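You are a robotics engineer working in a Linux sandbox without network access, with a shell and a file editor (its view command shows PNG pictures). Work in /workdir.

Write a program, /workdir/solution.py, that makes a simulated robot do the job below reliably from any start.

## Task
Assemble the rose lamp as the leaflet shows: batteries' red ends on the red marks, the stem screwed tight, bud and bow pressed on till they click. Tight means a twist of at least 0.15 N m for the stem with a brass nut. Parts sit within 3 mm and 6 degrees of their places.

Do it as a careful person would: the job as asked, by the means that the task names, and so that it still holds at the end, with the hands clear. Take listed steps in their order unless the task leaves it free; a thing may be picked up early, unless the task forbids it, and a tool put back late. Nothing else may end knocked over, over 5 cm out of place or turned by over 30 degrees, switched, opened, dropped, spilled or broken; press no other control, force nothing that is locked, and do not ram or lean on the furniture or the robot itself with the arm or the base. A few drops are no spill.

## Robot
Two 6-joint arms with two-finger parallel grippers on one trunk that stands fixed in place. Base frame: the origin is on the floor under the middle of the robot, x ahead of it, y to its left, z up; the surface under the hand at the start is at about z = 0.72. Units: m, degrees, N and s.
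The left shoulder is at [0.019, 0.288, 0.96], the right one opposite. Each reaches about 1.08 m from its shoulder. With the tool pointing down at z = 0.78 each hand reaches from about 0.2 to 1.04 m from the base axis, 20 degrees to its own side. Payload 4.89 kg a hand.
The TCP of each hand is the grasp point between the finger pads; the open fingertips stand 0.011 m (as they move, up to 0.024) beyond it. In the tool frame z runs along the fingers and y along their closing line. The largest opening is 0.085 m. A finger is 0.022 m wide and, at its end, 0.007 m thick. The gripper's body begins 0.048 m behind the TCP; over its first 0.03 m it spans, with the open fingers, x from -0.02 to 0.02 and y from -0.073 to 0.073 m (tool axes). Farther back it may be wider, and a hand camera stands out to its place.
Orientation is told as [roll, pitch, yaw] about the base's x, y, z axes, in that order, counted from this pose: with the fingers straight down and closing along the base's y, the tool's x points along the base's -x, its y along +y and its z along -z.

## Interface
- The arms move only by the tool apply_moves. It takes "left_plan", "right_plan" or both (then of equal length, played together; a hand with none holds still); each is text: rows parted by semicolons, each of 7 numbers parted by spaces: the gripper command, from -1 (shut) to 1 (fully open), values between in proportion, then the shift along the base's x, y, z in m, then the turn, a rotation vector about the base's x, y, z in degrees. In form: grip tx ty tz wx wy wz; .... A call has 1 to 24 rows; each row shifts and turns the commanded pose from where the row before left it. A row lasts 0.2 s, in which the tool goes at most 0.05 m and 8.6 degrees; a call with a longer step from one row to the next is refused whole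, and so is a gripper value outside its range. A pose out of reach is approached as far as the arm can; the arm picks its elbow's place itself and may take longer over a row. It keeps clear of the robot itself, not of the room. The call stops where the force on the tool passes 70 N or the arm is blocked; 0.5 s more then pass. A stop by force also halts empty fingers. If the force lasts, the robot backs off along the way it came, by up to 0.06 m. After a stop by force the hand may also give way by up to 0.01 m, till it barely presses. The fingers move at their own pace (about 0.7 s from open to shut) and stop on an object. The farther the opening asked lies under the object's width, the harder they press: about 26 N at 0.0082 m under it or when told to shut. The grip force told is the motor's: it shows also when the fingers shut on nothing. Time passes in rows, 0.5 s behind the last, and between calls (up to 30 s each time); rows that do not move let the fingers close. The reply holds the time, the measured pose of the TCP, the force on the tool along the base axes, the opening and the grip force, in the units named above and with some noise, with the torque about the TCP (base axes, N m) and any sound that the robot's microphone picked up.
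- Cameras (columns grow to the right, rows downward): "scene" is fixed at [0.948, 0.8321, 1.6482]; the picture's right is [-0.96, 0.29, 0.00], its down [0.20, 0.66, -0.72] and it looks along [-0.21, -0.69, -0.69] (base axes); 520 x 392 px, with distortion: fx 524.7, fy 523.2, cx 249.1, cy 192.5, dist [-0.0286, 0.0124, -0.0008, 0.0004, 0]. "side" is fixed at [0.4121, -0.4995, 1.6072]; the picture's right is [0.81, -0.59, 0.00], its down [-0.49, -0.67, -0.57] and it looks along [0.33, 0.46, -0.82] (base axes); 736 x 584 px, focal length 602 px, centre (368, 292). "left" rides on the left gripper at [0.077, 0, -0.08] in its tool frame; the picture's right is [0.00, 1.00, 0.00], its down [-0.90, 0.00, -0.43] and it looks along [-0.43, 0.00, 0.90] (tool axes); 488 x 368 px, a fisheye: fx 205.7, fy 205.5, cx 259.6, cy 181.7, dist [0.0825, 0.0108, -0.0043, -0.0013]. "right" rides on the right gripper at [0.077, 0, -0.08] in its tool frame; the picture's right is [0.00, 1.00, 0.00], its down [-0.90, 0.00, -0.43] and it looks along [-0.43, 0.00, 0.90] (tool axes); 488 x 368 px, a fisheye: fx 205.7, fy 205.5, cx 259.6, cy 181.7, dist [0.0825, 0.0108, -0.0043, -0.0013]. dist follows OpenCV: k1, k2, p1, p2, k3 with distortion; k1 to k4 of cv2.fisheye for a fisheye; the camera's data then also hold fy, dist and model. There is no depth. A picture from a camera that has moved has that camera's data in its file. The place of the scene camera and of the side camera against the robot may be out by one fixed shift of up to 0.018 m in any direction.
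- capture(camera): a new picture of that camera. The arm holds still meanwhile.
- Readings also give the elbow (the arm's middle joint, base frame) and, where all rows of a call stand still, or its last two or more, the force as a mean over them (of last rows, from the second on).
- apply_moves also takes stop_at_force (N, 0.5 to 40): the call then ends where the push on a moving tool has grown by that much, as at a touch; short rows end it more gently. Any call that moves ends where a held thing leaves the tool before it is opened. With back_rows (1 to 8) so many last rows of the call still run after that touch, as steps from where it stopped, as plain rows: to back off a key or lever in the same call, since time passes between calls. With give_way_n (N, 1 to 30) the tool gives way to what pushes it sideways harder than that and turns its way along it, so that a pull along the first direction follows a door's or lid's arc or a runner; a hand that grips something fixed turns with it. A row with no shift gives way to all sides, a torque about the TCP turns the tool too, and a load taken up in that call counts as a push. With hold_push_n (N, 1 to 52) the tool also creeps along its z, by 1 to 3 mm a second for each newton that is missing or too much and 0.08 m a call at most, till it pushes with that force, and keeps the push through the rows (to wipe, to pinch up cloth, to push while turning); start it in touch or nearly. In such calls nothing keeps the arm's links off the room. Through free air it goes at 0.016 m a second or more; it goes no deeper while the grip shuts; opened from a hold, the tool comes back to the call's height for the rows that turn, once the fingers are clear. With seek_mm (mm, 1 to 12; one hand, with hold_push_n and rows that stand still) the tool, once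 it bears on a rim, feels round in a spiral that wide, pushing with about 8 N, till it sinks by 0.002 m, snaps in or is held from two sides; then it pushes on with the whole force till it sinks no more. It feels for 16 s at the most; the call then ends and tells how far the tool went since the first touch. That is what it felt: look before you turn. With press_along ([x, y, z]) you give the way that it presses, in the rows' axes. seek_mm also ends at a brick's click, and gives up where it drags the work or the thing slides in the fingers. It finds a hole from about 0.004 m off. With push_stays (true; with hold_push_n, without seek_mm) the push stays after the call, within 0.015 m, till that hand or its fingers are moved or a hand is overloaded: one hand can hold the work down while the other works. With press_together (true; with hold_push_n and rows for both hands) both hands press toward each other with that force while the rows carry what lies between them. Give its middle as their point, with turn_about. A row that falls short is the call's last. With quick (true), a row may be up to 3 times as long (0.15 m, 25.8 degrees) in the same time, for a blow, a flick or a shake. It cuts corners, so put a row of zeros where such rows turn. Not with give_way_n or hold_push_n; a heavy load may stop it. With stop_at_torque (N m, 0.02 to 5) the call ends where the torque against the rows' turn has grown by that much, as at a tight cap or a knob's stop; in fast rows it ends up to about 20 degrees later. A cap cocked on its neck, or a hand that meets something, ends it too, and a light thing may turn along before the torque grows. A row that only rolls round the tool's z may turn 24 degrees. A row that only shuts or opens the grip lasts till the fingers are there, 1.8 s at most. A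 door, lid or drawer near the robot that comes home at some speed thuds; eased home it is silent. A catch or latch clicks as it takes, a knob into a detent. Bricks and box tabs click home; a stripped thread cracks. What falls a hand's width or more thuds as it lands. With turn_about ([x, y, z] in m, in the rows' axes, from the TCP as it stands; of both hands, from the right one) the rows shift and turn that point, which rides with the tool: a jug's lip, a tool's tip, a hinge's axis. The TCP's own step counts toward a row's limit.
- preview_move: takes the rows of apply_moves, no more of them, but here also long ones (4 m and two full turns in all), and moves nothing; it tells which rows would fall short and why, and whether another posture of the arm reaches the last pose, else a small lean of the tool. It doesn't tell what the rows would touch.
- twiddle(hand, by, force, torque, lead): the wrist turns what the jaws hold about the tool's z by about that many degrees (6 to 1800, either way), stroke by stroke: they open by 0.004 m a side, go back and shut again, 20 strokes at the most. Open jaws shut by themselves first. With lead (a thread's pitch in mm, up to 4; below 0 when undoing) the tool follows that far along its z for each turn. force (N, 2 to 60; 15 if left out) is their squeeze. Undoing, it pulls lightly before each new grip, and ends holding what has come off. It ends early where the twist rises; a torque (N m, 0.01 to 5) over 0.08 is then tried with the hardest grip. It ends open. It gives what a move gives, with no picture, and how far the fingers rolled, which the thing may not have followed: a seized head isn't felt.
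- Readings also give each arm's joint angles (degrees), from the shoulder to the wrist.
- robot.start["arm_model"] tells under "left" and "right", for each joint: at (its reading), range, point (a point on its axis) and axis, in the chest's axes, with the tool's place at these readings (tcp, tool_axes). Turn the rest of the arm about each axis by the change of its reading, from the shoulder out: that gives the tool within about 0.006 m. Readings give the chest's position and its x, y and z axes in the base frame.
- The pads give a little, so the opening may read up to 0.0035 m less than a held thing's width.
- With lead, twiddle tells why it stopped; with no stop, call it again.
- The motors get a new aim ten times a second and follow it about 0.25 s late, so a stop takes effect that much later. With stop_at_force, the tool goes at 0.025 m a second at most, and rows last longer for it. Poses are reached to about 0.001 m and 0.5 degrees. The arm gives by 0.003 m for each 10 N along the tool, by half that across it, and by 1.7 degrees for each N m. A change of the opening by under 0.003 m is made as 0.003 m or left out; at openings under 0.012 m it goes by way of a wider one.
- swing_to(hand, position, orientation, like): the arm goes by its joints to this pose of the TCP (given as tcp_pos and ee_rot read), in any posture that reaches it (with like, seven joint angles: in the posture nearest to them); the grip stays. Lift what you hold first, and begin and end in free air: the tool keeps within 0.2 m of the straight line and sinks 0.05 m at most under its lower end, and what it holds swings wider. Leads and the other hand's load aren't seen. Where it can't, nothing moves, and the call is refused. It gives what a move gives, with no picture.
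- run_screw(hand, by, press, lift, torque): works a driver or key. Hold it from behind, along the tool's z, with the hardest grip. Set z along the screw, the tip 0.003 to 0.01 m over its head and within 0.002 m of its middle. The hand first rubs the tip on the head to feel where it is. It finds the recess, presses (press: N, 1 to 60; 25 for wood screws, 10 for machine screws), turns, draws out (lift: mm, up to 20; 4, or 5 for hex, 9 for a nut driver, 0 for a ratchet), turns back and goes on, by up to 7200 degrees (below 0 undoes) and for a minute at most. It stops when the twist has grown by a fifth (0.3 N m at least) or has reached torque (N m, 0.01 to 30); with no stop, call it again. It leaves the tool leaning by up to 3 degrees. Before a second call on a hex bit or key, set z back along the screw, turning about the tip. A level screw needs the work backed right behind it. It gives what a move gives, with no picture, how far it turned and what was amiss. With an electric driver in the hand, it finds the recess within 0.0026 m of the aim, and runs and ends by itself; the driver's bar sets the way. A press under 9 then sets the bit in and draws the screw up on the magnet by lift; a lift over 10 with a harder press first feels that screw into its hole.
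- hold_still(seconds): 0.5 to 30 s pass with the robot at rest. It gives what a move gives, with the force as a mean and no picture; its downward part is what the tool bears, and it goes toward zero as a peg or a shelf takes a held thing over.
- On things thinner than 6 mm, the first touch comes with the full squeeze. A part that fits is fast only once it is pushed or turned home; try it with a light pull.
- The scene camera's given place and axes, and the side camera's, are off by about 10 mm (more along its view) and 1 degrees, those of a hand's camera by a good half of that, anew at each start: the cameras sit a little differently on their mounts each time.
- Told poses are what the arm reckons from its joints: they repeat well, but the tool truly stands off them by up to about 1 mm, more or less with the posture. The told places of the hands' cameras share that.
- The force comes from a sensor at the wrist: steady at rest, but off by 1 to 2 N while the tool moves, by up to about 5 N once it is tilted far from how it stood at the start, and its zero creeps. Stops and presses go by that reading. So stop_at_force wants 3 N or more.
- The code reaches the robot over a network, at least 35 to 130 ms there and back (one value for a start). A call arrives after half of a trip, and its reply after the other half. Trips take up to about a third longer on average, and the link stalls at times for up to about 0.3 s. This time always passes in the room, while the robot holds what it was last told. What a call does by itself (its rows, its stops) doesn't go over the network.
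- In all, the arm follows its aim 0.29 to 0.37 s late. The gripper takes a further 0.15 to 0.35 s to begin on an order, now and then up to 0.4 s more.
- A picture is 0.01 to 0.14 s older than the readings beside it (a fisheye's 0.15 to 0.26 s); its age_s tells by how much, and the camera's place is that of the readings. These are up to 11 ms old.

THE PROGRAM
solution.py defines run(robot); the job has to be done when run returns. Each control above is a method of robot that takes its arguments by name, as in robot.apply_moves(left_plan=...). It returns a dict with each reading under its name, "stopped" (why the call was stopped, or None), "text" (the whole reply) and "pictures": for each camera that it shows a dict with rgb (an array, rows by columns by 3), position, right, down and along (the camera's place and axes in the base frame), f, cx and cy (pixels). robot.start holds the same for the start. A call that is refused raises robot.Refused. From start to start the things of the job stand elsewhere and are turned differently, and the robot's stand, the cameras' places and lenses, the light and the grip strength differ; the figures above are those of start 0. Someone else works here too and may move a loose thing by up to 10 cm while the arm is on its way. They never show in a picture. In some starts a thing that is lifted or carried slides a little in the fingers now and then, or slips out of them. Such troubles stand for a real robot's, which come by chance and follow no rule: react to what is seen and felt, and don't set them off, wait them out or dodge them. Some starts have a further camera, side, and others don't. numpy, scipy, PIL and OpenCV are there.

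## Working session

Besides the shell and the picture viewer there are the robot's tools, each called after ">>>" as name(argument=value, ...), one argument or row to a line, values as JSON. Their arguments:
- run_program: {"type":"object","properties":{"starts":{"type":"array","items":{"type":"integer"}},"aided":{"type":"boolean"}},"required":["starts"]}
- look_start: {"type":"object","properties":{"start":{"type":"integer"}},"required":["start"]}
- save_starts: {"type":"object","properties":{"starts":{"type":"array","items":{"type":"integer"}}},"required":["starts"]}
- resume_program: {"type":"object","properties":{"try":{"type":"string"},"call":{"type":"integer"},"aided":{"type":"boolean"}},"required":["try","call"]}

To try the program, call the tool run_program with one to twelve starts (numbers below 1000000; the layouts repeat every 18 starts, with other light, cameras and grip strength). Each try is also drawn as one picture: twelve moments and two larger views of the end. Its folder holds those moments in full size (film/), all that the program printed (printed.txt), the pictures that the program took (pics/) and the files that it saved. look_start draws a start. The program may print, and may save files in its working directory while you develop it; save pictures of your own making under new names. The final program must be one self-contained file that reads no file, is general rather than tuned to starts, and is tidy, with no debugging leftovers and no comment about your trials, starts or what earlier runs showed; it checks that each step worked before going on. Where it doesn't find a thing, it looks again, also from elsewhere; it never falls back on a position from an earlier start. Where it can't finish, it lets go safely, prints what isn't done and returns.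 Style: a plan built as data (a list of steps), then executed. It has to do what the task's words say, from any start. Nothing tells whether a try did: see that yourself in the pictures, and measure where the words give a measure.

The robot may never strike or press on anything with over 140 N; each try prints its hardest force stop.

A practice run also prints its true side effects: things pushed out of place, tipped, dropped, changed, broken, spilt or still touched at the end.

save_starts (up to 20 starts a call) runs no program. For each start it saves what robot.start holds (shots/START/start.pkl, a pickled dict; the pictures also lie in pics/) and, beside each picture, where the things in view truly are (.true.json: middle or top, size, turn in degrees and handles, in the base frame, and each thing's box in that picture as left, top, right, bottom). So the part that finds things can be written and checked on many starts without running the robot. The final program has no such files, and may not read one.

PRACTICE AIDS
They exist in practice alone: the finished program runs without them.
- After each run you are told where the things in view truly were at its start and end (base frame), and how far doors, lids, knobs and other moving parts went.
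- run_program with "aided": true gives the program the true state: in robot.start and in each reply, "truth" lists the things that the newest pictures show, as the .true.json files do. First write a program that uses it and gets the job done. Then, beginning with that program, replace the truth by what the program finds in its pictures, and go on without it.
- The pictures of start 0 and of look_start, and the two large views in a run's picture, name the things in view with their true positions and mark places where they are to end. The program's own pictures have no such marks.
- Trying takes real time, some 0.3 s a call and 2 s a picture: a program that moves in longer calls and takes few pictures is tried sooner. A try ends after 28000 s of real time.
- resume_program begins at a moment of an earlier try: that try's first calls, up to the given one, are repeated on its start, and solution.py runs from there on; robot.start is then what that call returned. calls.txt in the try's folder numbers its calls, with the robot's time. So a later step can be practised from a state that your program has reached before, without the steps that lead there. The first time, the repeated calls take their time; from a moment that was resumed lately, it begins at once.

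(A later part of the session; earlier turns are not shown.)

View /workdir/v/a.png

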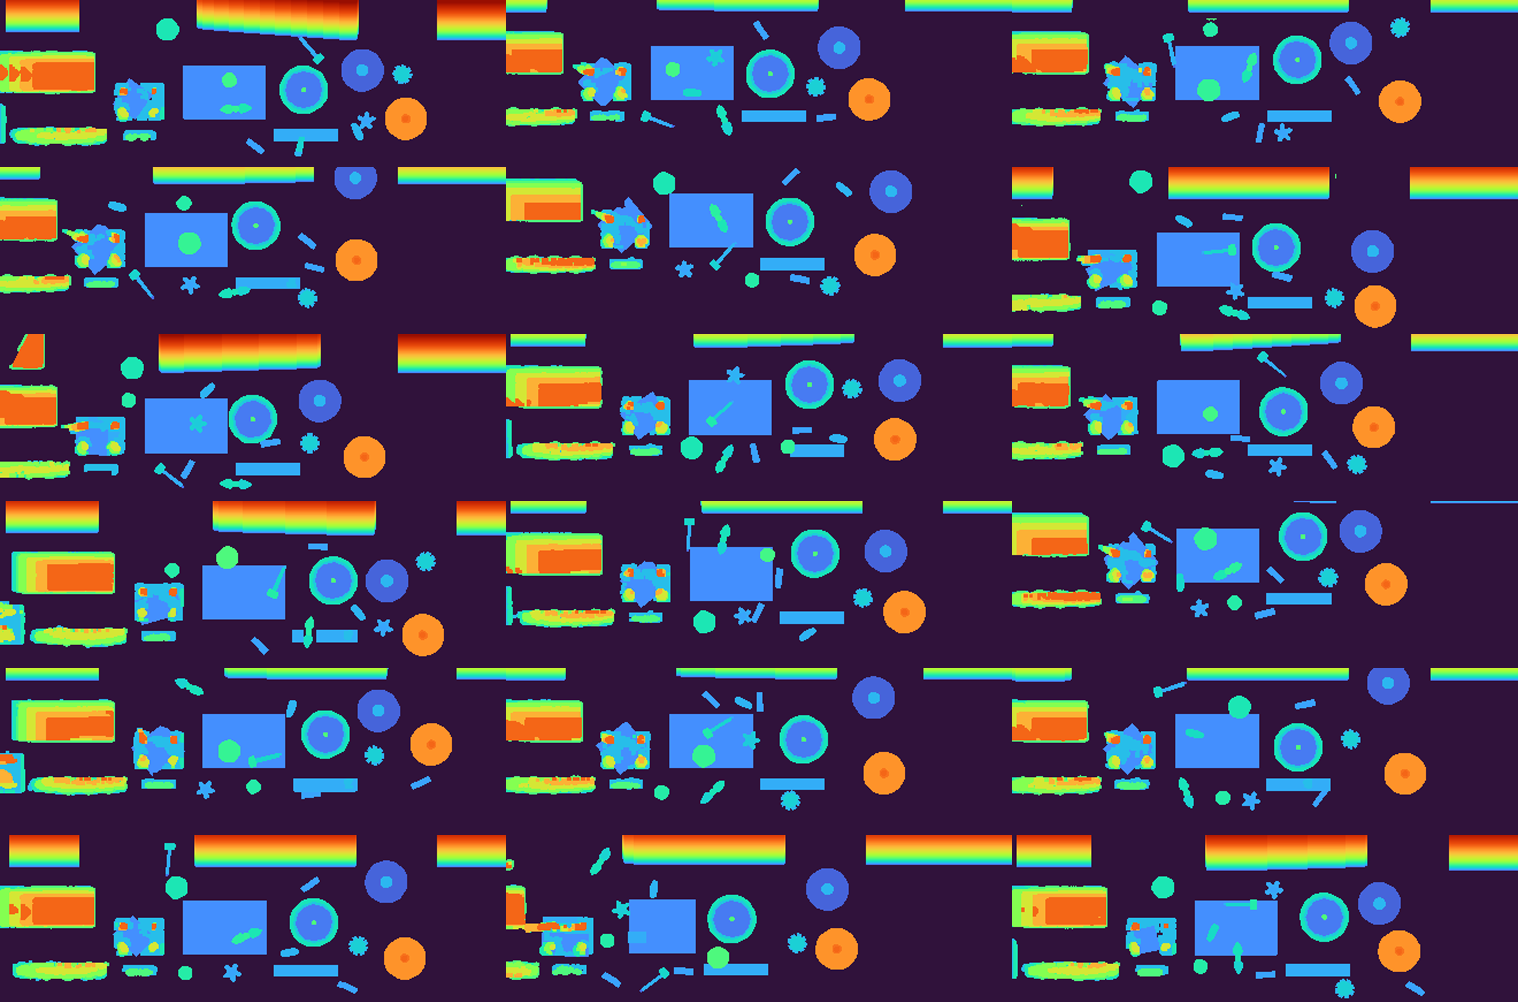

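```bash
cd /workdir && ls && wc -l src/* && cat mk && cat src/10* src/15* src/20*
```

```text
__pycache__
dev
mk
mont.py
pics
py
runs
sh.py
shots
solution.py
src
start0
tl
tr.py
v
  179 src/10_geometry.py
   49 src/15_hand.py
  197 src/20_vision.py
  121 src/25_parts.py
   94 src/30_fit.py
   93 src/35_find.py
  225 src/40_table.py
  129 src/50_arm.py
  295 src/60_shop.py
  266 src/70_steps.py
 1648 total
#!/bin/bash
cd /workdir; cat src/*.py > solution.py; [ "$1" = final ] || cat dev/trace.py $@ >> solution.py; python -m py_compile solution.py
"""Assembles the rose lamp.

Both hand cameras survey the table. Every part is then found by fitting its shape to the
pictures, stood up within reach of the right hand if need be, set on the lamp, pressed
home and gauged by touch. The order of work is the list PLAN at the end of this file.

Lengths are in metres (millimetres where a name or a comment says so), angles in degrees.
A pose is a 4 x 4 matrix; a part's own frame lies in the middle of its foot, z up.
"""
import itertools
import re
from contextlib import suppress
from dataclasses import dataclass
from functools import cached_property

import cv2
import numpy as np
from scipy.optimize import least_squares
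from scipy.spatial.transform import Rotation

MM = 0.001
TABLE = 0.72
UP = np.array([0.0, 0.0, 1.0])
DOWN = np.diag([-1.0, 1.0, -1.0])
FULL_OPENING = 0.085


class Setback(Exception):
    """An attempt failed and may be made again."""


class NoWay(Setback):
    """The arm cannot get there; it has not moved."""


# A picture that makes no sense can also upset the reckoning; that is a failed attempt, too.
TROUBLES = (Setback, ValueError, LookupError, cv2.error)


# ---------------------------------------------------------------- geometry

def unit(vectors):
    return vectors / (np.linalg.norm(vectors, axis=-1, keepdims=True) + 1e-12)


def turn(vector):
    return Rotation.from_rotvec(np.array(vector, float), degrees=True).as_matrix()


def turn_between(first, second):
    return Rotation.from_matrix(second[:3, :3] @ first[:3, :3].T).as_rotvec(degrees=True)


def frame(place=(0, 0, 0), axes=np.eye(3)):
    pose = np.eye(4)
    pose[:3, :3], pose[:3, 3] = axes, place
    return pose


def spun(angle):
    return frame(axes=turn(UP * angle))


def pitched(angle):
    return frame(axes=turn([0, angle, 0]))


def shifted(pose, shift):
    return frame(shift) @ pose


def moved(poses, points):
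    """The points, carried along by one pose or by each of many."""
    return points @ np.swapaxes(poses[..., :3, :3], -1, -2) + poses[..., None, :3, 3]


def tilt(pose):
    return np.degrees(np.arccos(np.clip(pose[..., 2, 2], -1, 1)))


def bearing(vector):
    return np.degrees(np.arctan2(vector[1], vector[0]))


def levelled(pose):
    """The pose with its z turned straight up or straight down, whichever is nearer."""
    axis, angle = unit(np.cross(pose[:3, 2], UP)), (tilt(pose) + 90) % 180 - 90
    return frame(pose[:3, 3], turn(axis * angle) @ pose[:3, :3])


def gap(first, second):
    return np.linalg.norm(first[:3, 3] - second[:3, 3])


def level_gap(first, second):
    return np.linalg.norm(first[:2, 3] - second[:2, 3])


def ring(radius, count):
    angles = np.linspace(0, 2 * np.pi, count, endpoint=False)
    return radius * np.c_[np.cos(angles), np.sin(angles), np.zeros(count)]


def lattice(xs, ys, zs):
    return np.stack(np.meshgrid(xs, ys, zs, indexing="ij"), -1).reshape(-1, 3).astype(float)


def spiral(step, rounds):
    """Level offsets, from the middle outward."""
    return np.vstack([ring(step * i, max(6 * i, 1)) for i in range(rounds + 1)])


SPINS = np.array([spun(angle) for angle in range(0, 360, 15)])


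# ---------------------------------------------------------------- the robot's build

SHOULDER = np.array([0.06, -0.42, 0.96])
MIRROR = {"right": np.array([1.0, 1.0, 1.0]), "left": np.array([1.0, -1.0, 1.0])}
LONGEST_SPAN = 0.806
CAMERA, CAMERA_AXIS = np.array([0.077, 0, -0.08]), np.array([-0.43, 0, 0.9])


def tip_reach(opening):
    """How far the fingertips stand beyond the TCP."""
    return np.sqrt(0.0575 ** 2 - (opening / 2 - 0.0055) ** 2) - 0.033


class Posture:
    """Where an arm's wrist joints and forearm are, for many tool poses at once."""

    def __init__(self, side, poses):
        mirror = MIRROR[side]
        x, z, tcp = (poses[..., :3, i] * mirror for i in (0, 2, 3))
        wrist = tcp - 0.242 * z
        dx, dy = np.moveaxis(wrist - SHOULDER, -1, 0)[:2]
        pan = np.arctan2(dy, dx) - np.arcsin(0.134 / np.maximum(np.hypot(dx, dy), 0.135))
        across = np.stack([-np.sin(pan), np.cos(pan), 0 * pan], -1)
        back = unit(np.cross(across, z))
        bend = wrist + 0.1 * back
        forearm = bend - 0.134 * across
        self.span = np.linalg.norm(forearm - SHOULDER, axis=-1)
        self.inward = unit((SHOULDER - forearm) * [1, 1, 0]) * mirror
        roll = np.arctan2((np.cross(back, x) * z).sum(-1), (back * x).sum(-1))
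        self.roll = np.degrees(roll) * mirror[1]
        self.reachable = ((self.span > 0.25) & (self.span < LONGEST_SPAN + 0.004)
                          & (abs(self.roll) < 166) & (abs((z * across).sum(-1)) < 0.9))
        joints = [wrist, bend, (bend + forearm) / 2, forearm - 0.02 * across]
        joints += [forearm + share * (SHOULDER - forearm) for share in (0.1, 0.2, 0.3, 0.4)]
        self.joints = np.stack(joints, -2) * mirror


def within_reach(side, pose):
    """The pose, drawn toward the shoulder as far as it must be."""
    for _ in range(3):
        posture = Posture(side, pose)
        pose = shifted(pose, posture.inward * max(posture.span - LONGEST_SPAN, 0))
    return pose


def climb(side, pose, level):
    """Poses from this one up to a level, as straight as the arm's reach allows."""
    height = max(level - pose[2, 3], 0)
    lifts = np.linspace(0, height, int(height / 0.034) + 2)[1:]
    return [pose] + [within_reach(side, shifted(pose, UP * lift)) for lift in lifts if lift]


def sweep(side, start, goal):
    """Poses from start to goal that keep the wrist's last joint inside its range."""
    first, last = Posture(side, np.array([start, goal])).roll
    lean = np.cross(start[:3, 2], goal[:3, 2])
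    lean = unit(lean) * np.degrees(np.arctan2(np.linalg.norm(lean), start[:3, 2] @ goal[:3, 2]))
    count = int(max(gap(start, goal) / 0.03, (abs(last - first) + np.linalg.norm(lean)) / 7)) + 1
    poses = []
    for share in np.arange(1, count) / count:
        place = start[:3, 3] + share * (goal[:3, 3] - start[:3, 3])
        pose = within_reach(side, frame(place, turn(lean * share) @ start[:3, :3]))
        poses.append(pose @ spun(first + share * (last - first) - Posture(side, pose).roll))
    return poses + [goal]


def hand_pieces(opening):
    """The gripper as convex blocks in the tool frame, each given by its eight corners."""
    y, tip = opening / 2 / MM, tip_reach(opening) / MM
    finger = [((-11, 11), (y, y + 7.5), tip), ((-11, 11), (y, y + 7.5), tip - 7),
              ((-11, 11), (y, y + 13), tip - 9), ((-11, 11), (y, y + 13), tip - 38),
              ((-15, 15), (y, y + 33), tip - 47), ((-20, 20), (7, 72), -68),
              ((-20, 20), (0, 72), -95)]
    body = [((-14, 14), (-20, 20), -48), ((-22, 22), (-38, 38), -80),
            ((-56, 22), (-38, 38), -82), ((-56, 38), (-38, 38), -98),
            ((-40, 40), (-40, 40), -200)]
    camera = [((63, 98), (-14, 14), -82), ((35, 98), (-14, 14), -118)]
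    fingers, rest = ([np.vstack([lattice(*low), lattice(*high)]) * MM
                      for cuts in limbs for low, high in zip(cuts, cuts[1:])]
                     for limbs in ([finger], [body, camera]))
    return fingers + [block * [1, -1, 1] for block in fingers] + rest


def dotted(block, spacing):
    """Points all over the faces of a block."""
    points = block.reshape(2, 2, 2, 3)
    for _ in range(3):
        count = int(np.linalg.norm(points[:, :, 1] - points[:, :, 0], axis=-1).max() / spacing) + 2
        points = np.linspace(points[:, :, 0], points[:, :, 1], count)
    inner = np.pad(np.ones(np.array(points.shape[:3]) - 2, bool), 1)
    return points[~inner]


def hand_points(opening):
    """Points on the fingers' ends, and on the rest of the hand."""
    ends, rest = [], []
    for block in hand_pieces(opening):
        slim = block[:, 0].max() < 0.012
        (ends if slim else rest).append(dotted(block, 0.005 if slim else 0.016))
    return np.vstack(ends), np.vstack(rest)


def dip(pitch):
    """By how many mm a pitched fingertip's corner lies below its middle."""
    return 11 * abs(np.sin(np.radians(pitch)))


def pinch(opening, height, pitch=0, bite=11):
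    """A tool pose in a part's frame. The fingertips stand at the height and reach past the
    part's axis by the bite. All in mm."""
    aside = np.copysign(1, pitch) * (11 * abs(np.cos(np.radians(pitch))) - bite)
    return (shifted(pitched(pitch), np.array([aside, 0, height]) * MM)
            @ frame(UP * tip_reach(opening * MM), DOWN))


# ---------------------------------------------------------------- pictures

# Each row bounds a colour from one side. It weighs red over green, green over blue and
# brightness (logarithms, counted from the table's own colour) and adds a constant.
COLOURS = {
    "green": [(-4, 1, 0, -1.1), (-8, 0, 0, -1.6), (0, 5, 0, 1)],
    "red": [(2.5, 0, 0, -1.3), (2, 5, 0, 1.2)],
    "pink": [(2, -2.5, 0, -1.2), (4.2, 5, 0, 2.3)],
    "purple": [(-2.5, -3, 0, -1.3), (0, -4, 0, -1.7)],
    "gold": [(-3, 3, 0, -0.7), (8, 0, 0, 1.9)],
    "cream": [(-22, 11, 0.5, -0.9), (0, 8, 1, 1.6), (8, 0, 0, 2.1), (0, -8, 0, 2.4)],
    "white": [(-4, -5, 0, -1.2), (0, 0, 3, 1.8), (0, 6, 0, 2.8), (-8, 0, 0, 0)],
    "glare": [(0, 0, 8, -2.6), (-15, 0, 0, -1.4), (8, 0, 0, 2.4)],
    "dark": [(0.6, -0.6, -2, -0.9)],
    "brown": [(1.5, -4, -2, -0.9)],
    "wood": [(12, 0, 0, 0.8), (-8, 0, 0, 1.7), (0, 8, 0, 1.2), (0, -8, 0, 1.5), (0, 0, 3, 2.1)],
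    "shade": [(12, 0, 0, 0.8), (-12, 0, 0, 1.2), (0, 8, 0, 1.2), (0, -8, 0, 2), (0, 0, 3, 3.5)],
    "table": [(20, 0, 0, 1), (-25, 4, 0, 1), (0, 10, 0, 1.1), (0, -10, 0, 1.5), (0, 0, 3, 1.8)],
}
BURNT = 250


def pick(image, pixels):
    """The image's values at pixels given as rows by columns by 2."""
    return cv2.remap(image, pixels.astype(np.float32), None, cv2.INTER_LINEAR)


@dataclass(eq=False)
class Calibration:
    mount: np.ndarray       # the camera's true pose, seen from the pose that the robot tells
    wood: tuple             # the table's colour as this camera shows it
    doubts: tuple = (0.035,)    # how far from that a picture's own may lie, in turn


UNCALIBRATED = Calibration(np.eye(4), (0.2, 0.32, 5.0), (0.15, 0.1, 0.05, 0.04))


class View:
    """A picture from a hand's camera."""

    def __init__(self, picture, tool, opening, calibration):
        self.picture, self.tool, self.opening, self.calibration = picture, tool, opening, calibration
        axes = Rotation.from_matrix(np.c_[picture["right"], picture["down"], picture["along"]])
        self.pose = frame(picture["position"], axes.as_matrix()) @ calibration.mount
        self.rgb = picture["rgb"]
        self.centre = np.array([picture["cx"], picture["cy"]]) - 0.5
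        self.focal = np.array([picture["f"], picture["fy"]])
        self.lens = np.r_[np.array(picture["dist"])[::-1], 1]
        self.likenesses = {}
        self.clear = np.zeros(self.rgb.shape[:2], np.float32)
        cv2.circle(self.clear[3:-3, 3:-3], self.centre.astype(int), int(1.18 * picture["f"]), 1, -1)
        self.hide(hand_pieces(opening)[:-4], tool)

    def anew(self, calibration):
        return View(self.picture, self.tool, self.opening, calibration)

    def local(self, points):
        return (points - self.pose[:3, 3]) @ self.pose[:3, :3]

    def pixels(self, local):
        off_axis = np.hypot(local[..., :1], local[..., 1:2]) + 1e-12
        angle = np.minimum(np.arctan2(off_axis, local[..., 2:]), 1.5)
        spread = angle * np.polyval(self.lens, angle ** 2) / off_axis
        return self.centre + self.focal * local[..., :2] * spread

    def project(self, points):
        return self.pixels(self.local(points))

    def rays(self, pixels):
        """Directions of pixels in the camera's own frame."""
        flat = (pixels - self.centre) / self.focal
        angles = np.linspace(0, 1.5, 300)
        angle = np.interp(np.hypot(*flat.T), angles * np.polyval(self.lens, angles ** 2), angles)
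        return np.c_[unit(flat) * np.sin(angle)[:, None], np.cos(angle)]

    def hide(self, blocks, pose):
        for block in blocks:
            corners = self.project(moved(pose, block)).astype(np.int32)
            hull = cv2.convexHull(corners)
            cv2.fillConvexPoly(self.clear, hull, 0)
            cv2.polylines(self.clear, [hull], True, 0, 6)

    @cached_property
    def logs(self):
        logs = np.log(self.rgb + np.float32(6))
        return np.dstack([-np.diff(logs), logs[..., 1]])

    @cached_property
    def wood(self):
        """The table's own colour in this picture."""
        red, wood = self.rgb[::3, ::3, 0], self.calibration.wood
        lit = cv2.blur(self.logs, (3, 3))[::3, ::3][(red > 64) & (red < BURNT)]
        for radius in self.calibration.doubts:
            near = lit[np.hypot(*(lit - wood)[:, :2].T) < radius]
            wood = np.median(near, axis=0) if len(near) > 50 else wood
        return wood

    @cached_property
    def tones(self):
        """Colours counted from the table's. Burnt-out wood gets its red back; what is burnt
        out and paler than wood counts as very bright."""
        red, green, bright = np.moveaxis(self.logs - self.wood, -1, 0)
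        burnt, blue = self.rgb >= BURNT, bright - green
        wooden = (abs(green) < 0.08) & (burnt[..., 0] | (abs(red) < 0.04))
        pale = blue > np.percentile(np.r_[blue[wooden], 0], 75) + 0.15
        red[burnt[..., 0] & ~pale & (red < 0)] = 0
        bright[burnt[..., 1] & pale] += 0.3
        return np.dstack([red, green, bright, np.ones(red.shape)]).astype(np.float32)

    def like(self, colour):
        """How much each pixel has this colour (or one of several), from 0 to 1."""
        if colour not in self.likenesses:
            margins = [(self.tones @ np.float32(COLOURS[name]).T).min(-1)
                       for name in colour.split(" or ")]
            self.likenesses[colour] = np.clip(0.5 + np.max(margins, axis=0), 0, 1)
        return self.likenesses[colour]

    def edges(self, inner, pixels, normals, reach):
        """How far along each normal the map `inner` steps down, and whether it does."""
        steps = np.arange(-reach - 1.5, reach + 1.51, 0.25)
        lines = pixels[:, None] + steps[:, None] * normals[:, None]
        level, rgb, steps = pick(inner, lines), np.float32(pick(self.rgb, lines)), steps[6:-6]
        fall = np.clip(level[:, :-12] - level[:, 12:] - 0.2, 0, 0.4)
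        strength = fall * np.linalg.norm(rgb[:, 9:-3] - rgb[:, 3:-9], axis=-1)
        best = steps[np.argmax(strength / (1 + (steps / reach) ** 2), axis=1)]
        weights = strength ** 2 * (abs(steps - best[:, None]) < 1.6) + 1e-9
        found = (weights.max(1) > 10) & (abs(best) < reach - 0.4)
        return weights @ steps / weights.sum(1), found


def nudge(values):
    """The pose that three shifts (mm) and three turns stand for."""
    return frame(values[:3] * MM, turn(values[3:6]))


def crossing(view, points, tangents):
    """Pixels of points on a line, and the line's normals in the picture."""
    pixels = view.project(points)
    return pixels, unit(view.project(points + 1e-4 * unit(tangents)) - pixels)[:, ::-1] * [1, -1]


def shared_features(views):
    """For spots that show in two pictures: the pictures' numbers and the two rays."""
    sift = cv2.SIFT_create(contrastThreshold=0.02, enable_precise_upscale=True)
    rays, looks, pairs = [], [], []
    for view in views:
        mask = cv2.erode(view.clear, np.ones((31, 31))).astype(np.uint8)
        spots, look = sift.detectAndCompute(view.rgb, mask)
        small = [spot.size < 9 for spot in spots]
        rays.append(view.rays(cv2.KeyPoint_convert(spots))[small])
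        looks.append(look[small])
    for i, j in itertools.combinations(range(len(views)), 2):
        for best, second in cv2.BFMatcher().knnMatch(looks[i], looks[j], 2):
            if best.distance < 0.72 * second.distance and gap(views[i].pose, views[j].pose) > 0.03:
                pairs.append((i, j, rays[i][best.queryIdx], rays[j][best.trainIdx]))
    return [np.array(column) for column in zip(*pairs)]


def pad_edges(view, mount, reach):
    """Points on the finger pads' outline (camera frame), where they show, and the normals."""
    y, tip = view.opening / 2 / MM, tip_reach(view.opening) / MM
    lines = np.array([[(-11, y, tip - 33), (-11, y, tip - 6)], [(-6, y, tip), (6, y, tip)],
                      [(9.2, y + 2, tip - 1.8), (9.2, y + 5.5, tip - 1.8)]]) * MM
    lines = moved(view.tool, np.vstack([lines, lines[:, ::-1] * [1, -1, 1]]))
    points = np.linspace(lines[:, 0], lines[:, 1], 8).reshape(-1, 3)
    tangents = np.tile(lines[:, 1] - lines[:, 0], (8, 1))
    pixels, normals = crossing(view.anew(Calibration(mount, view.wood)), points, tangents)
    offsets, found = view.edges(view.like("dark"), pixels, normals, reach)
    return view.local(points)[found], (pixels + offsets[:, None] * normals)[found], normals[found]


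def calibrate(views):
    """How the camera truly sits on its mount, from the room's parallax and the finger pads."""
    first, second, rays, other_rays = shared_features(views)
    told = np.array([view.pose for view in views])

    def parallax_errors(values):
        poses = told @ nudge(values)
        one = np.einsum("nij,nj->ni", poses[first, :3, :3], rays)
        other = np.einsum("nij,nj->ni", poses[second, :3, :3], other_rays)
        planes = np.cross(poses[second, :3, 3] - poses[first, :3, 3], [one, other])
        return views[0].focal[0] * (planes[0] * other).sum(1) / np.sqrt((planes ** 2).sum((0, 2)))

    def errors(values, kept, pads):
        local, pixels, normals = pads
        misses = views[0].pixels(moved(np.linalg.inv(nudge(values)), local)) - pixels
        swelling = values[6] * normals[:, 0] ** 2 + 0.2
        return np.r_[parallax_errors(values)[kept], (misses * normals).sum(1) + swelling]

    values = np.zeros(7)
    for reach in (24, 10, 5, 3, 3):
        pads = zip(*(pad_edges(view, nudge(values), reach) for view in views if view.opening > 0.08))
        given = abs(parallax_errors(values)) < reach / 2, [np.vstack(column) for column in pads]
        values = least_squares(errors, values, args=given, loss="cauchy", f_scale=reach / 12).x
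    return Calibration(nudge(values), np.median([view.wood for view in views], axis=0))
```

```bash
cd /workdir && cat src/25* src/30* src/35*
```

```text
# ---------------------------------------------------------------- the kit

def lathe(*profile, lobes=0):
    """A round body from (radius, height) or (radius, height, depth of its lobes), in mm."""
    circle = ring(1, 60 if max(cut[0] for cut in profile) > 20 else 32)
    wave = np.cos(lobes * np.arctan2(circle[:, 1:2], circle[:, :1]))
    return np.vstack([circle * (r + sum(depth) * wave) + UP * z for r, z, *depth in profile]) * MM


def blade(angle, twist, *ribs, lift=0):
    """A leaf or loop from ribs (distance from the axis, half width, height), in mm."""
    points = [(x, side * y, lift + z + side * y * twist) for x, y, z in ribs for side in (1, -1)]
    return moved(spun(angle), np.array(points) * MM)


def cell(start, end):
    return lathe((6.8, start), (6.8, end))[:, [2, 0, 1]] + UP * 7 * MM


def wall(inner, outer, height):
    """A ring-shaped wall as convex blocks, in mm."""
    arc = lathe((inner, 0), (outer, height)).reshape(2, 60, 3)[:, :6].reshape(-1, 3)
    return [moved(spun(angle), arc) for angle in range(0, 360, 30)]


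@dataclass
class Grip:
    width: float            # mm between the fingers
    tips: tuple             # mm from the part's foot up to the fingertips, the best first
    aslant: tuple           # the same for a hand that comes from the side
    step: float = 15        # turn between the directions in which the fingers may close
    length: float = 0       # mm between the fingers if they must take it by its ends
    bites: tuple = (11, 7, 4.5)     # mm by which the fingers may reach past it, the best first
    offset: float = 0       # mm from its axis to the line on which the fingers close
    skews: tuple = (0,)     # turns by which the fingers may stand off that line

    def stances(self):
        """Frames on the part in which the fingers close along y, each with its skew."""
        angles = np.arange(0, 360 if self.offset else 180, self.step)
        return [(spun(angle) @ frame([self.offset * MM, 0, 0]) @ spun(flip + skew), skew)
                for angle, flip, skew in itertools.product(angles, (0, 180), self.skews)]


@dataclass(eq=False)
class Part:
    name: str
    pieces: list            # the convex pieces that show in pictures: (colour, points)
    grip: Grip = None
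    period: float = 0       # its shape repeats after this turn; 0 for a round part
    rests: tuple = (0,)     # tilts at which it can lie on a table
    blocks: list = None     # the convex pieces that are in a hand's way, if they are others

    def __post_init__(self):
        self.blocks = self.blocks or [points for _, points in self.pieces]
        self.points = np.vstack(self.blocks)
        self.height = self.points[:, 2].max()

    def middle(self, pose):
        return moved(pose, UP * self.height / 2)[0]

    def focus(self, pose):
        """The point to aim a camera at."""
        return moved(pose, np.vstack([points for _, points in self.pieces])).mean(0)

    def levels(self, pose):
        return moved(pose, self.points)[:, 2]

    def turned(self, pose, axes):
        """The pose with other axes and the same middle."""
        return frame(self.middle(pose) - axes[:, 2] * self.height / 2, axes)

    def grounded(self, pose):
        return shifted(pose, UP * (TABLE - self.levels(pose).min()))

    def rest_poses(self):
        for lean in self.rests:
            for heading in np.arange(0, 360 if lean % 180 else self.period or 1, 15):
                for spin in (90, 270) if lean % 180 and self.period == 360 else (0,):
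                    pose = spun(heading) @ pitched(lean) @ spun(spin)
                    yield shifted(self.grounded(pose), UP * 3 * MM)


BAY = 28.5                  # mm from the base's axis to the middle of a battery
LEAF = (7, 5.7, 13.8), (14, 11.3, 18.3), (22, 10.4, 22.5), (32, 8.3, 23.6), (40.7, 0.5, 25.6)
SEPAL = (10, 4.2, 13.4), (15, 4.9, 13.6), (20, 4.9, 11.3), (23.9, 0.5, 7.8)
LOOP = (8, 5.1, 2), (24.1, 5.1, 13.8), (21.2, 5.1, 17.9)
CELL = [("white", cell(-24.4, 10.5)), ("red", cell(10.5, 23.6))]
NUT, ROD = lathe((12.7, 0), (12.7, 13)), lathe((3.5, 13), (3.5, 77.6))
KNOB, PEG = lathe((10.7, 160.5), (10.7, 179)), lathe((6, 179), (6, 186))
RED_PETALS = lathe((8, 0), (20.8, 10), (25.8, 20, 0.6), (27.8, 34.6, -1), lobes=5)
PINK_PETALS = lathe((7, 0), (13.4, 10), (16.5, 22, -0.5), (17.5, 38.3, 0.9), lobes=4)
BULB = lathe((5.3, 0), (8.1, 9), (8.6, 18), (8.7, 34), (7.6, 40), (3.7, 43.6))

BASE = Part("base", [("brown or white", lathe((62.4, 0), (62, 27), (61.6, 33)))],
            blocks=[lathe((50, 0), (50, 7)), lathe((5, 0), (3, 50)),
                    *wall(50, 60, 23), *wall(56, 62, 33)])
BATTERIES = [Part(name, CELL, Grip(14.1, (3.5,), (2,), 180, 49.5, (11, 4, -4, -13)), 360)
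             for name in ("first battery", "second battery")]
COVER = Part("cover", [("green", lathe((54, 0), (54, 4))), ("green", lathe((14, 4), (14, 18)))],
             Grip(28, (6, 9), (6,)))
STEM = Part("stem", [("gold", NUT), ("green", ROD)], Grip(6.7, (24, 34), (19, 31, 43)), 0, (98, 0),
            [NUT, ROD, lathe((1.7, 78), (1.7, 85))])
SLEEVE = Part("leaf sleeve", [("green", lathe((7.1, 0), (7.1, 34))),
                              ("green", blade(0, -0.32, *LEAF)),
                              ("green", blade(180, -0.32, *LEAF, lift=5.8))],
              Grip(14.1, (10, 18), (21,), 180), 360, (0, 90, 180))
CALYX = Part("calyx", [("green", lathe((7, 0), (12.4, 14)))]
             + [("green", blade(72 * i, -0.29, *SEPAL)) for i in range(5)],
             Grip(45.9, (2.5,), (1.5,), 72, bites=(15,), offset=7.4, skews=(0, -10, 10)),
             72, (0, 180))
RED_CUP = Part("red cup", [("red", RED_PETALS)], Grip(54.4, (12, 20), (11,)), 72, (0, 45, 180))
PINK_CUP = Part("pink cup", [("pink", PINK_PETALS)], Grip(35, (27,), (15,)), 90, (0, 80, 180))
BUD = Part("bud", [("cream or glare", BULB)], Grip(17.9, (29.5,), (10, 19, 3), 15, 43.6), 0, (90, 0))
DOME = Part("dome", [("gold or glare", KNOB), ("gold or glare", PEG)], Grip(21.6, (164,), (163,)),
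            blocks=[lathe((53.5, 0), (53.5, 159)), KNOB, PEG])
BOW = Part("bow", [("purple", lathe((12, 0), (18, 19), (8, 25)))]
           + [("purple", blade(45 * i, 0, *LOOP)) for i in range(8)],
           Grip(46.5, (3, 7), (3,)), 45, (0, 40, 150, 180))
KIT = [BASE, COVER, *BATTERIES, STEM, SLEEVE, CALYX, RED_CUP, PINK_CUP, BUD, BOW, DOME]


# ---------------------------------------------------------------- fitting shapes to pictures

def outline(view, pieces, pose):
    """For each convex piece: its colour, its points on the shape's outline, and tangents."""
    hulls, found = [], []
    for _, points in pieces:
        local = view.local(moved(pose, points))
        flat = local[:, :2] / np.maximum(local[:, 2:], 0.01)
        order = cv2.convexHull(flat.astype(np.float32), returnPoints=False)[:, 0]
        order = np.r_[order, order[0]]
        rays = unit(local[order])
        hulls.append((points[order], rays, unit(np.cross(rays[:-1], rays[1:]))))
    for (colour, _), (corners, rays, own) in zip(pieces, hulls):
        way = np.r_[0, np.cumsum(np.linalg.norm(np.diff(rays, axis=0), axis=1))]
        spots = np.arange(0, 0.999 * way[-1], max(0.006, way[-1] / 150))
        marks = np.interp(spots, way, range(len(way)))
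        tangents = np.diff(corners, axis=0)[marks.astype(int)]
        points = corners[marks.astype(int)] + (marks % 1)[:, None] * tangents
        local = view.local(moved(pose, points))
        shown = pick(view.clear, view.pixels(local)[None])[0] > 0.5
        for _, _, sides in hulls:
            if sides is not own:
                shown &= (local @ sides.T).min(1) < 1e-5
        if shown.any():
            found.append((colour, points[shown], tangents[shown], corners.mean(0)))
    return found


def traced(view, pieces, pose, reach):
    """The outline's points, their pixels, normals, nearest edges, filling and colours."""
    rows = []
    for colour, points, tangents, middle in outline(view, pieces, pose):
        pixels, normals = crossing(view, moved(pose, points), tangents @ pose[:3, :3].T)
        deepest = points + np.clip(middle - points, -0.008, 0.008)
        inside = view.project(moved(pose, np.linspace(points, deepest, 5)[1:-1]))
        rows.append((points, pixels, normals, *view.edges(view.like(colour), pixels, normals, reach),
                     pick(view.like(colour), inside).mean(0), [colour] * len(points)))
    return [np.concatenate(column) for column in zip(*rows)]


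def agreement(views, pieces, pose):
    """How well the pictures bear the pose out, from 0 to 1. Each colour must have its part in it."""
    traces = [trace[3:] for view in views if (trace := traced(view, pieces, pose, 3))]
    if not traces:
        return 0.0
    offsets, found, filled, colours = map(np.concatenate, zip(*traces))
    shares = found * np.minimum(1.5 * filled, 1) / (1 + offsets ** 2)
    weakest = min(np.r_[shares[colours == colour], 1, 1].mean() for colour in set(colours))
    return min(shares.sum() / (len(shares) + 10), 2 * weakest)


FREE, STANDING, SLIDING = [0, 1, 2, 3, 4, 5], [0, 1, 2, 5], [0, 1, 5]


def fit(views, pieces, pose, freedom, reaches):
    """The pose, moved until the shape's outline lies on the edges in the pictures.

    The last unknown is by how many pixels blur and glare have swollen the outline.
    """
    middle = np.vstack([points for _, points in pieces]).mean(0)
    for reach in reaches:
        pivot, ways = frame(moved(pose, middle)[0]), np.eye(6)[freedom]
        trials = np.array([pivot @ nudge(0.01 * way) @ np.linalg.inv(pivot) @ pose for way in ways])
        slopes, misses = [np.diag([0.15] * len(ways) + [2])], [np.zeros(len(ways) + 1)]
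        for view in views:
            if trace := traced(view, pieces, pose, reach):
                points, pixels, normals, offsets, found = trace[:5]
                slope = ((view.project(moved(trials, points)) - pixels) * normals).sum(-1) / 0.01
                slopes.append(np.c_[slope.T, np.ones(len(points))][found])
                misses.append(offsets[found])
        slopes, misses, step = np.vstack(slopes), np.concatenate(misses), misses[0]
        for scale in reach * np.array([1, 0.4, 0.2, 0.2]):
            weighted = slopes.T / (1 + ((slopes @ step - misses) / scale) ** 2)
            step = np.linalg.solve(weighted @ slopes, weighted @ misses)
        pose = pivot @ nudge(np.clip(step[:-1], -15, 15) @ ways) @ np.linalg.inv(pivot) @ pose
    return pose


def refine(views, part, pose):
    """The fitted pose; level and on the table unless the pictures clearly say otherwise."""
    pose, upright = fit(views, part.pieces, pose, FREE, (5, 4, 3, 3)), part in (BASE, DOME)
    if part in BATTERIES:
        across = unit(np.cross(UP, pose[:3, 0]))
        pose = part.turned(pose, np.c_[pose[:3, 0], across, np.cross(pose[:3, 0], across)])
    if upright or tilt(pose) < 15:
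        level = fit(views, part.pieces, part.turned(pose, levelled(pose)[:3, :3]), STANDING, (3, 3))
        loss = agreement(views, part.pieces, pose) - agreement(views, part.pieces, level)
        pose = level if upright or loss < 0.05 or tilt(pose) < 3.5 else pose
    if part.levels(pose).min() < TABLE + 0.0045 or part is BASE:
        return fit(views, part.pieces, part.grounded(pose), SLIDING, (3, 3))
    # Pale parts seem higher than they lie, because their shaded underside fades into the wood.
    return shifted(pose, -UP * 0.002 * (part in (BUD, *BATTERIES)))


CONVINCING = 0.45
GRID = 0.003
GROUND = lattice(np.arange(0.45, 1.2, GRID), np.arange(-0.66, 0.66, GRID), 0).reshape(250, -1, 3)


def cells(points):
    """Rows and columns of the table's grid under the points."""
    index = np.rint((points[..., :2] - GROUND[0, 0, :2]) / GRID).astype(np.int32)
    return np.clip(index, 0, np.int32(GROUND.shape[:2]) - 1)


def overhead(views, colour, points):
    """How much a level grid of points has a colour, judged mostly from the steepest views."""
    total, weights = np.zeros((2, *points.shape[:2]), np.float32)
    for view in views:
        pixels, away = view.project(points), view.pose[:3, 3] - points
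        weight = pick(view.clear, pixels) * away[..., 2] ** 2 / (away ** 2).sum(-1) ** 3
        total += weight * pick(view.like(colour), pixels)
        weights += weight
    return total / (weights + 1e-3)


def best_views(views, point, count=5):
    seeing = [view for view in views if pick(view.clear, view.project(point)[None, None]) > 0.5]
    return sorted(seeing, key=lambda view: np.linalg.norm(view.pose[:3, 3] - point))[:count]


def likely_places(views, part, ground):
    """The ways in which the part can lie, and for each a map of where its colours match."""
    maps, poses, scores = {}, [], []
    for pose in part.rest_poses():
        poses.append(shifted(pose, -part.middle(pose) * [1, 1, 0]))
        matches = []
        for colour in dict(part.pieces):
            stamp = np.zeros((49, 49), np.float32)
            blocks = [moved(poses[-1], points) for other, points in part.pieces if other == colour]
            for block in blocks:
                corners = np.rint(block[:, 1::-1] / GRID + 24).astype(np.int32)
                cv2.fillConvexPoly(stamp, cv2.convexHull(corners), 1)
            rim = cv2.dilate(stamp, np.ones((5, 5))) - stamp
            key = colour, round(np.vstack(blocks)[:, 2].mean(), 2)
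            if key not in maps:
                maps[key] = overhead(views, colour, ground + UP * key[1])
            matches.append(cv2.filter2D(maps[key], -1, stamp / stamp.sum() - rim / rim.sum()))
        scores.append((np.min(matches, axis=0) + np.mean(matches, axis=0)) / 2)
    return poses, np.array(scores)


def find(views, part, allowed, raised, possible):
    """The part's pose, if the pictures show it on an allowed cell, about so far above the table."""
    left, top, width, height = cv2.boundingRect(np.uint8(allowed))
    window = np.s_[max(top - 24, 0):top + height + 24, max(left - 24, 0):left + width + 24]
    ground, best, found = GROUND[window] + UP * raised, CONVINCING, None
    poses, scores = likely_places(views, part, ground)
    scores *= allowed[window]
    for _ in range(5):
        if scores.max() < 0.08 or best > 0.6:
            break
        spot = ground[np.unravel_index(scores.argmax(), scores.shape)[1:]]
        near = np.linalg.norm(ground - spot, axis=-1) < 0.02
        chosen, local = best_views(views, spot + part.focus(poses[0])), scores[:, near]
        ranked = np.argsort(-local.max(1))
        for lean in part.rests if len(chosen) > 1 else ():
            guesses = [shifted(poses[i], ground[near][local[i].argmax()])
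                       for i in ranked if abs(tilt(poses[i]) - lean) < 1]
            for guess in guesses[:4]:
                pose = refine(chosen, part, fit(chosen, part.pieces, guess, STANDING, (9, 6, 4)))
                score = agreement(chosen, part.pieces, pose) - 0.1 * (tilt(pose) > 120)
                if score > best and allowed[tuple(cells(part.middle(pose)))] and possible(pose):
                    best, found = score, pose
        scores[:, near] = 0
    return found


def marked(view, colour, poses, spot):
    """How much a spot (in mm) on a part has a colour, for each of the part's poses."""
    points = moved(poses, (spiral(1.5, 2) + spot) * MM)
    return pick(view.like(colour), view.project(points)).mean(1)


def bay_heading(view, base):
    """The base's pose, turned so that x points to the red marks of an empty battery bay."""
    angles = np.arange(-180, 180, 0.5)
    poses = np.array([base @ spun(angle) for angle in angles])
    crosses, squares = (marked(view, "red", poses, spot) for spot in ((30, -9, 8), (18, -BAY, 10)))
    crosses, squares = crosses + np.roll(crosses, 360), squares + np.roll(squares, 360)
    scores = crosses * squares * marked(view, "brown", poses, (-16, -BAY, 16))
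    if scores.max() < 0.5:
        raise Setback("no empty bay is in sight")
    best, near = np.argmax(scores - abs(angles) / 600), np.arange(-28, 29)
    return poses[best] @ spun(np.average(near / 2, weights=crosses.take(best + near, mode="wrap")))
```

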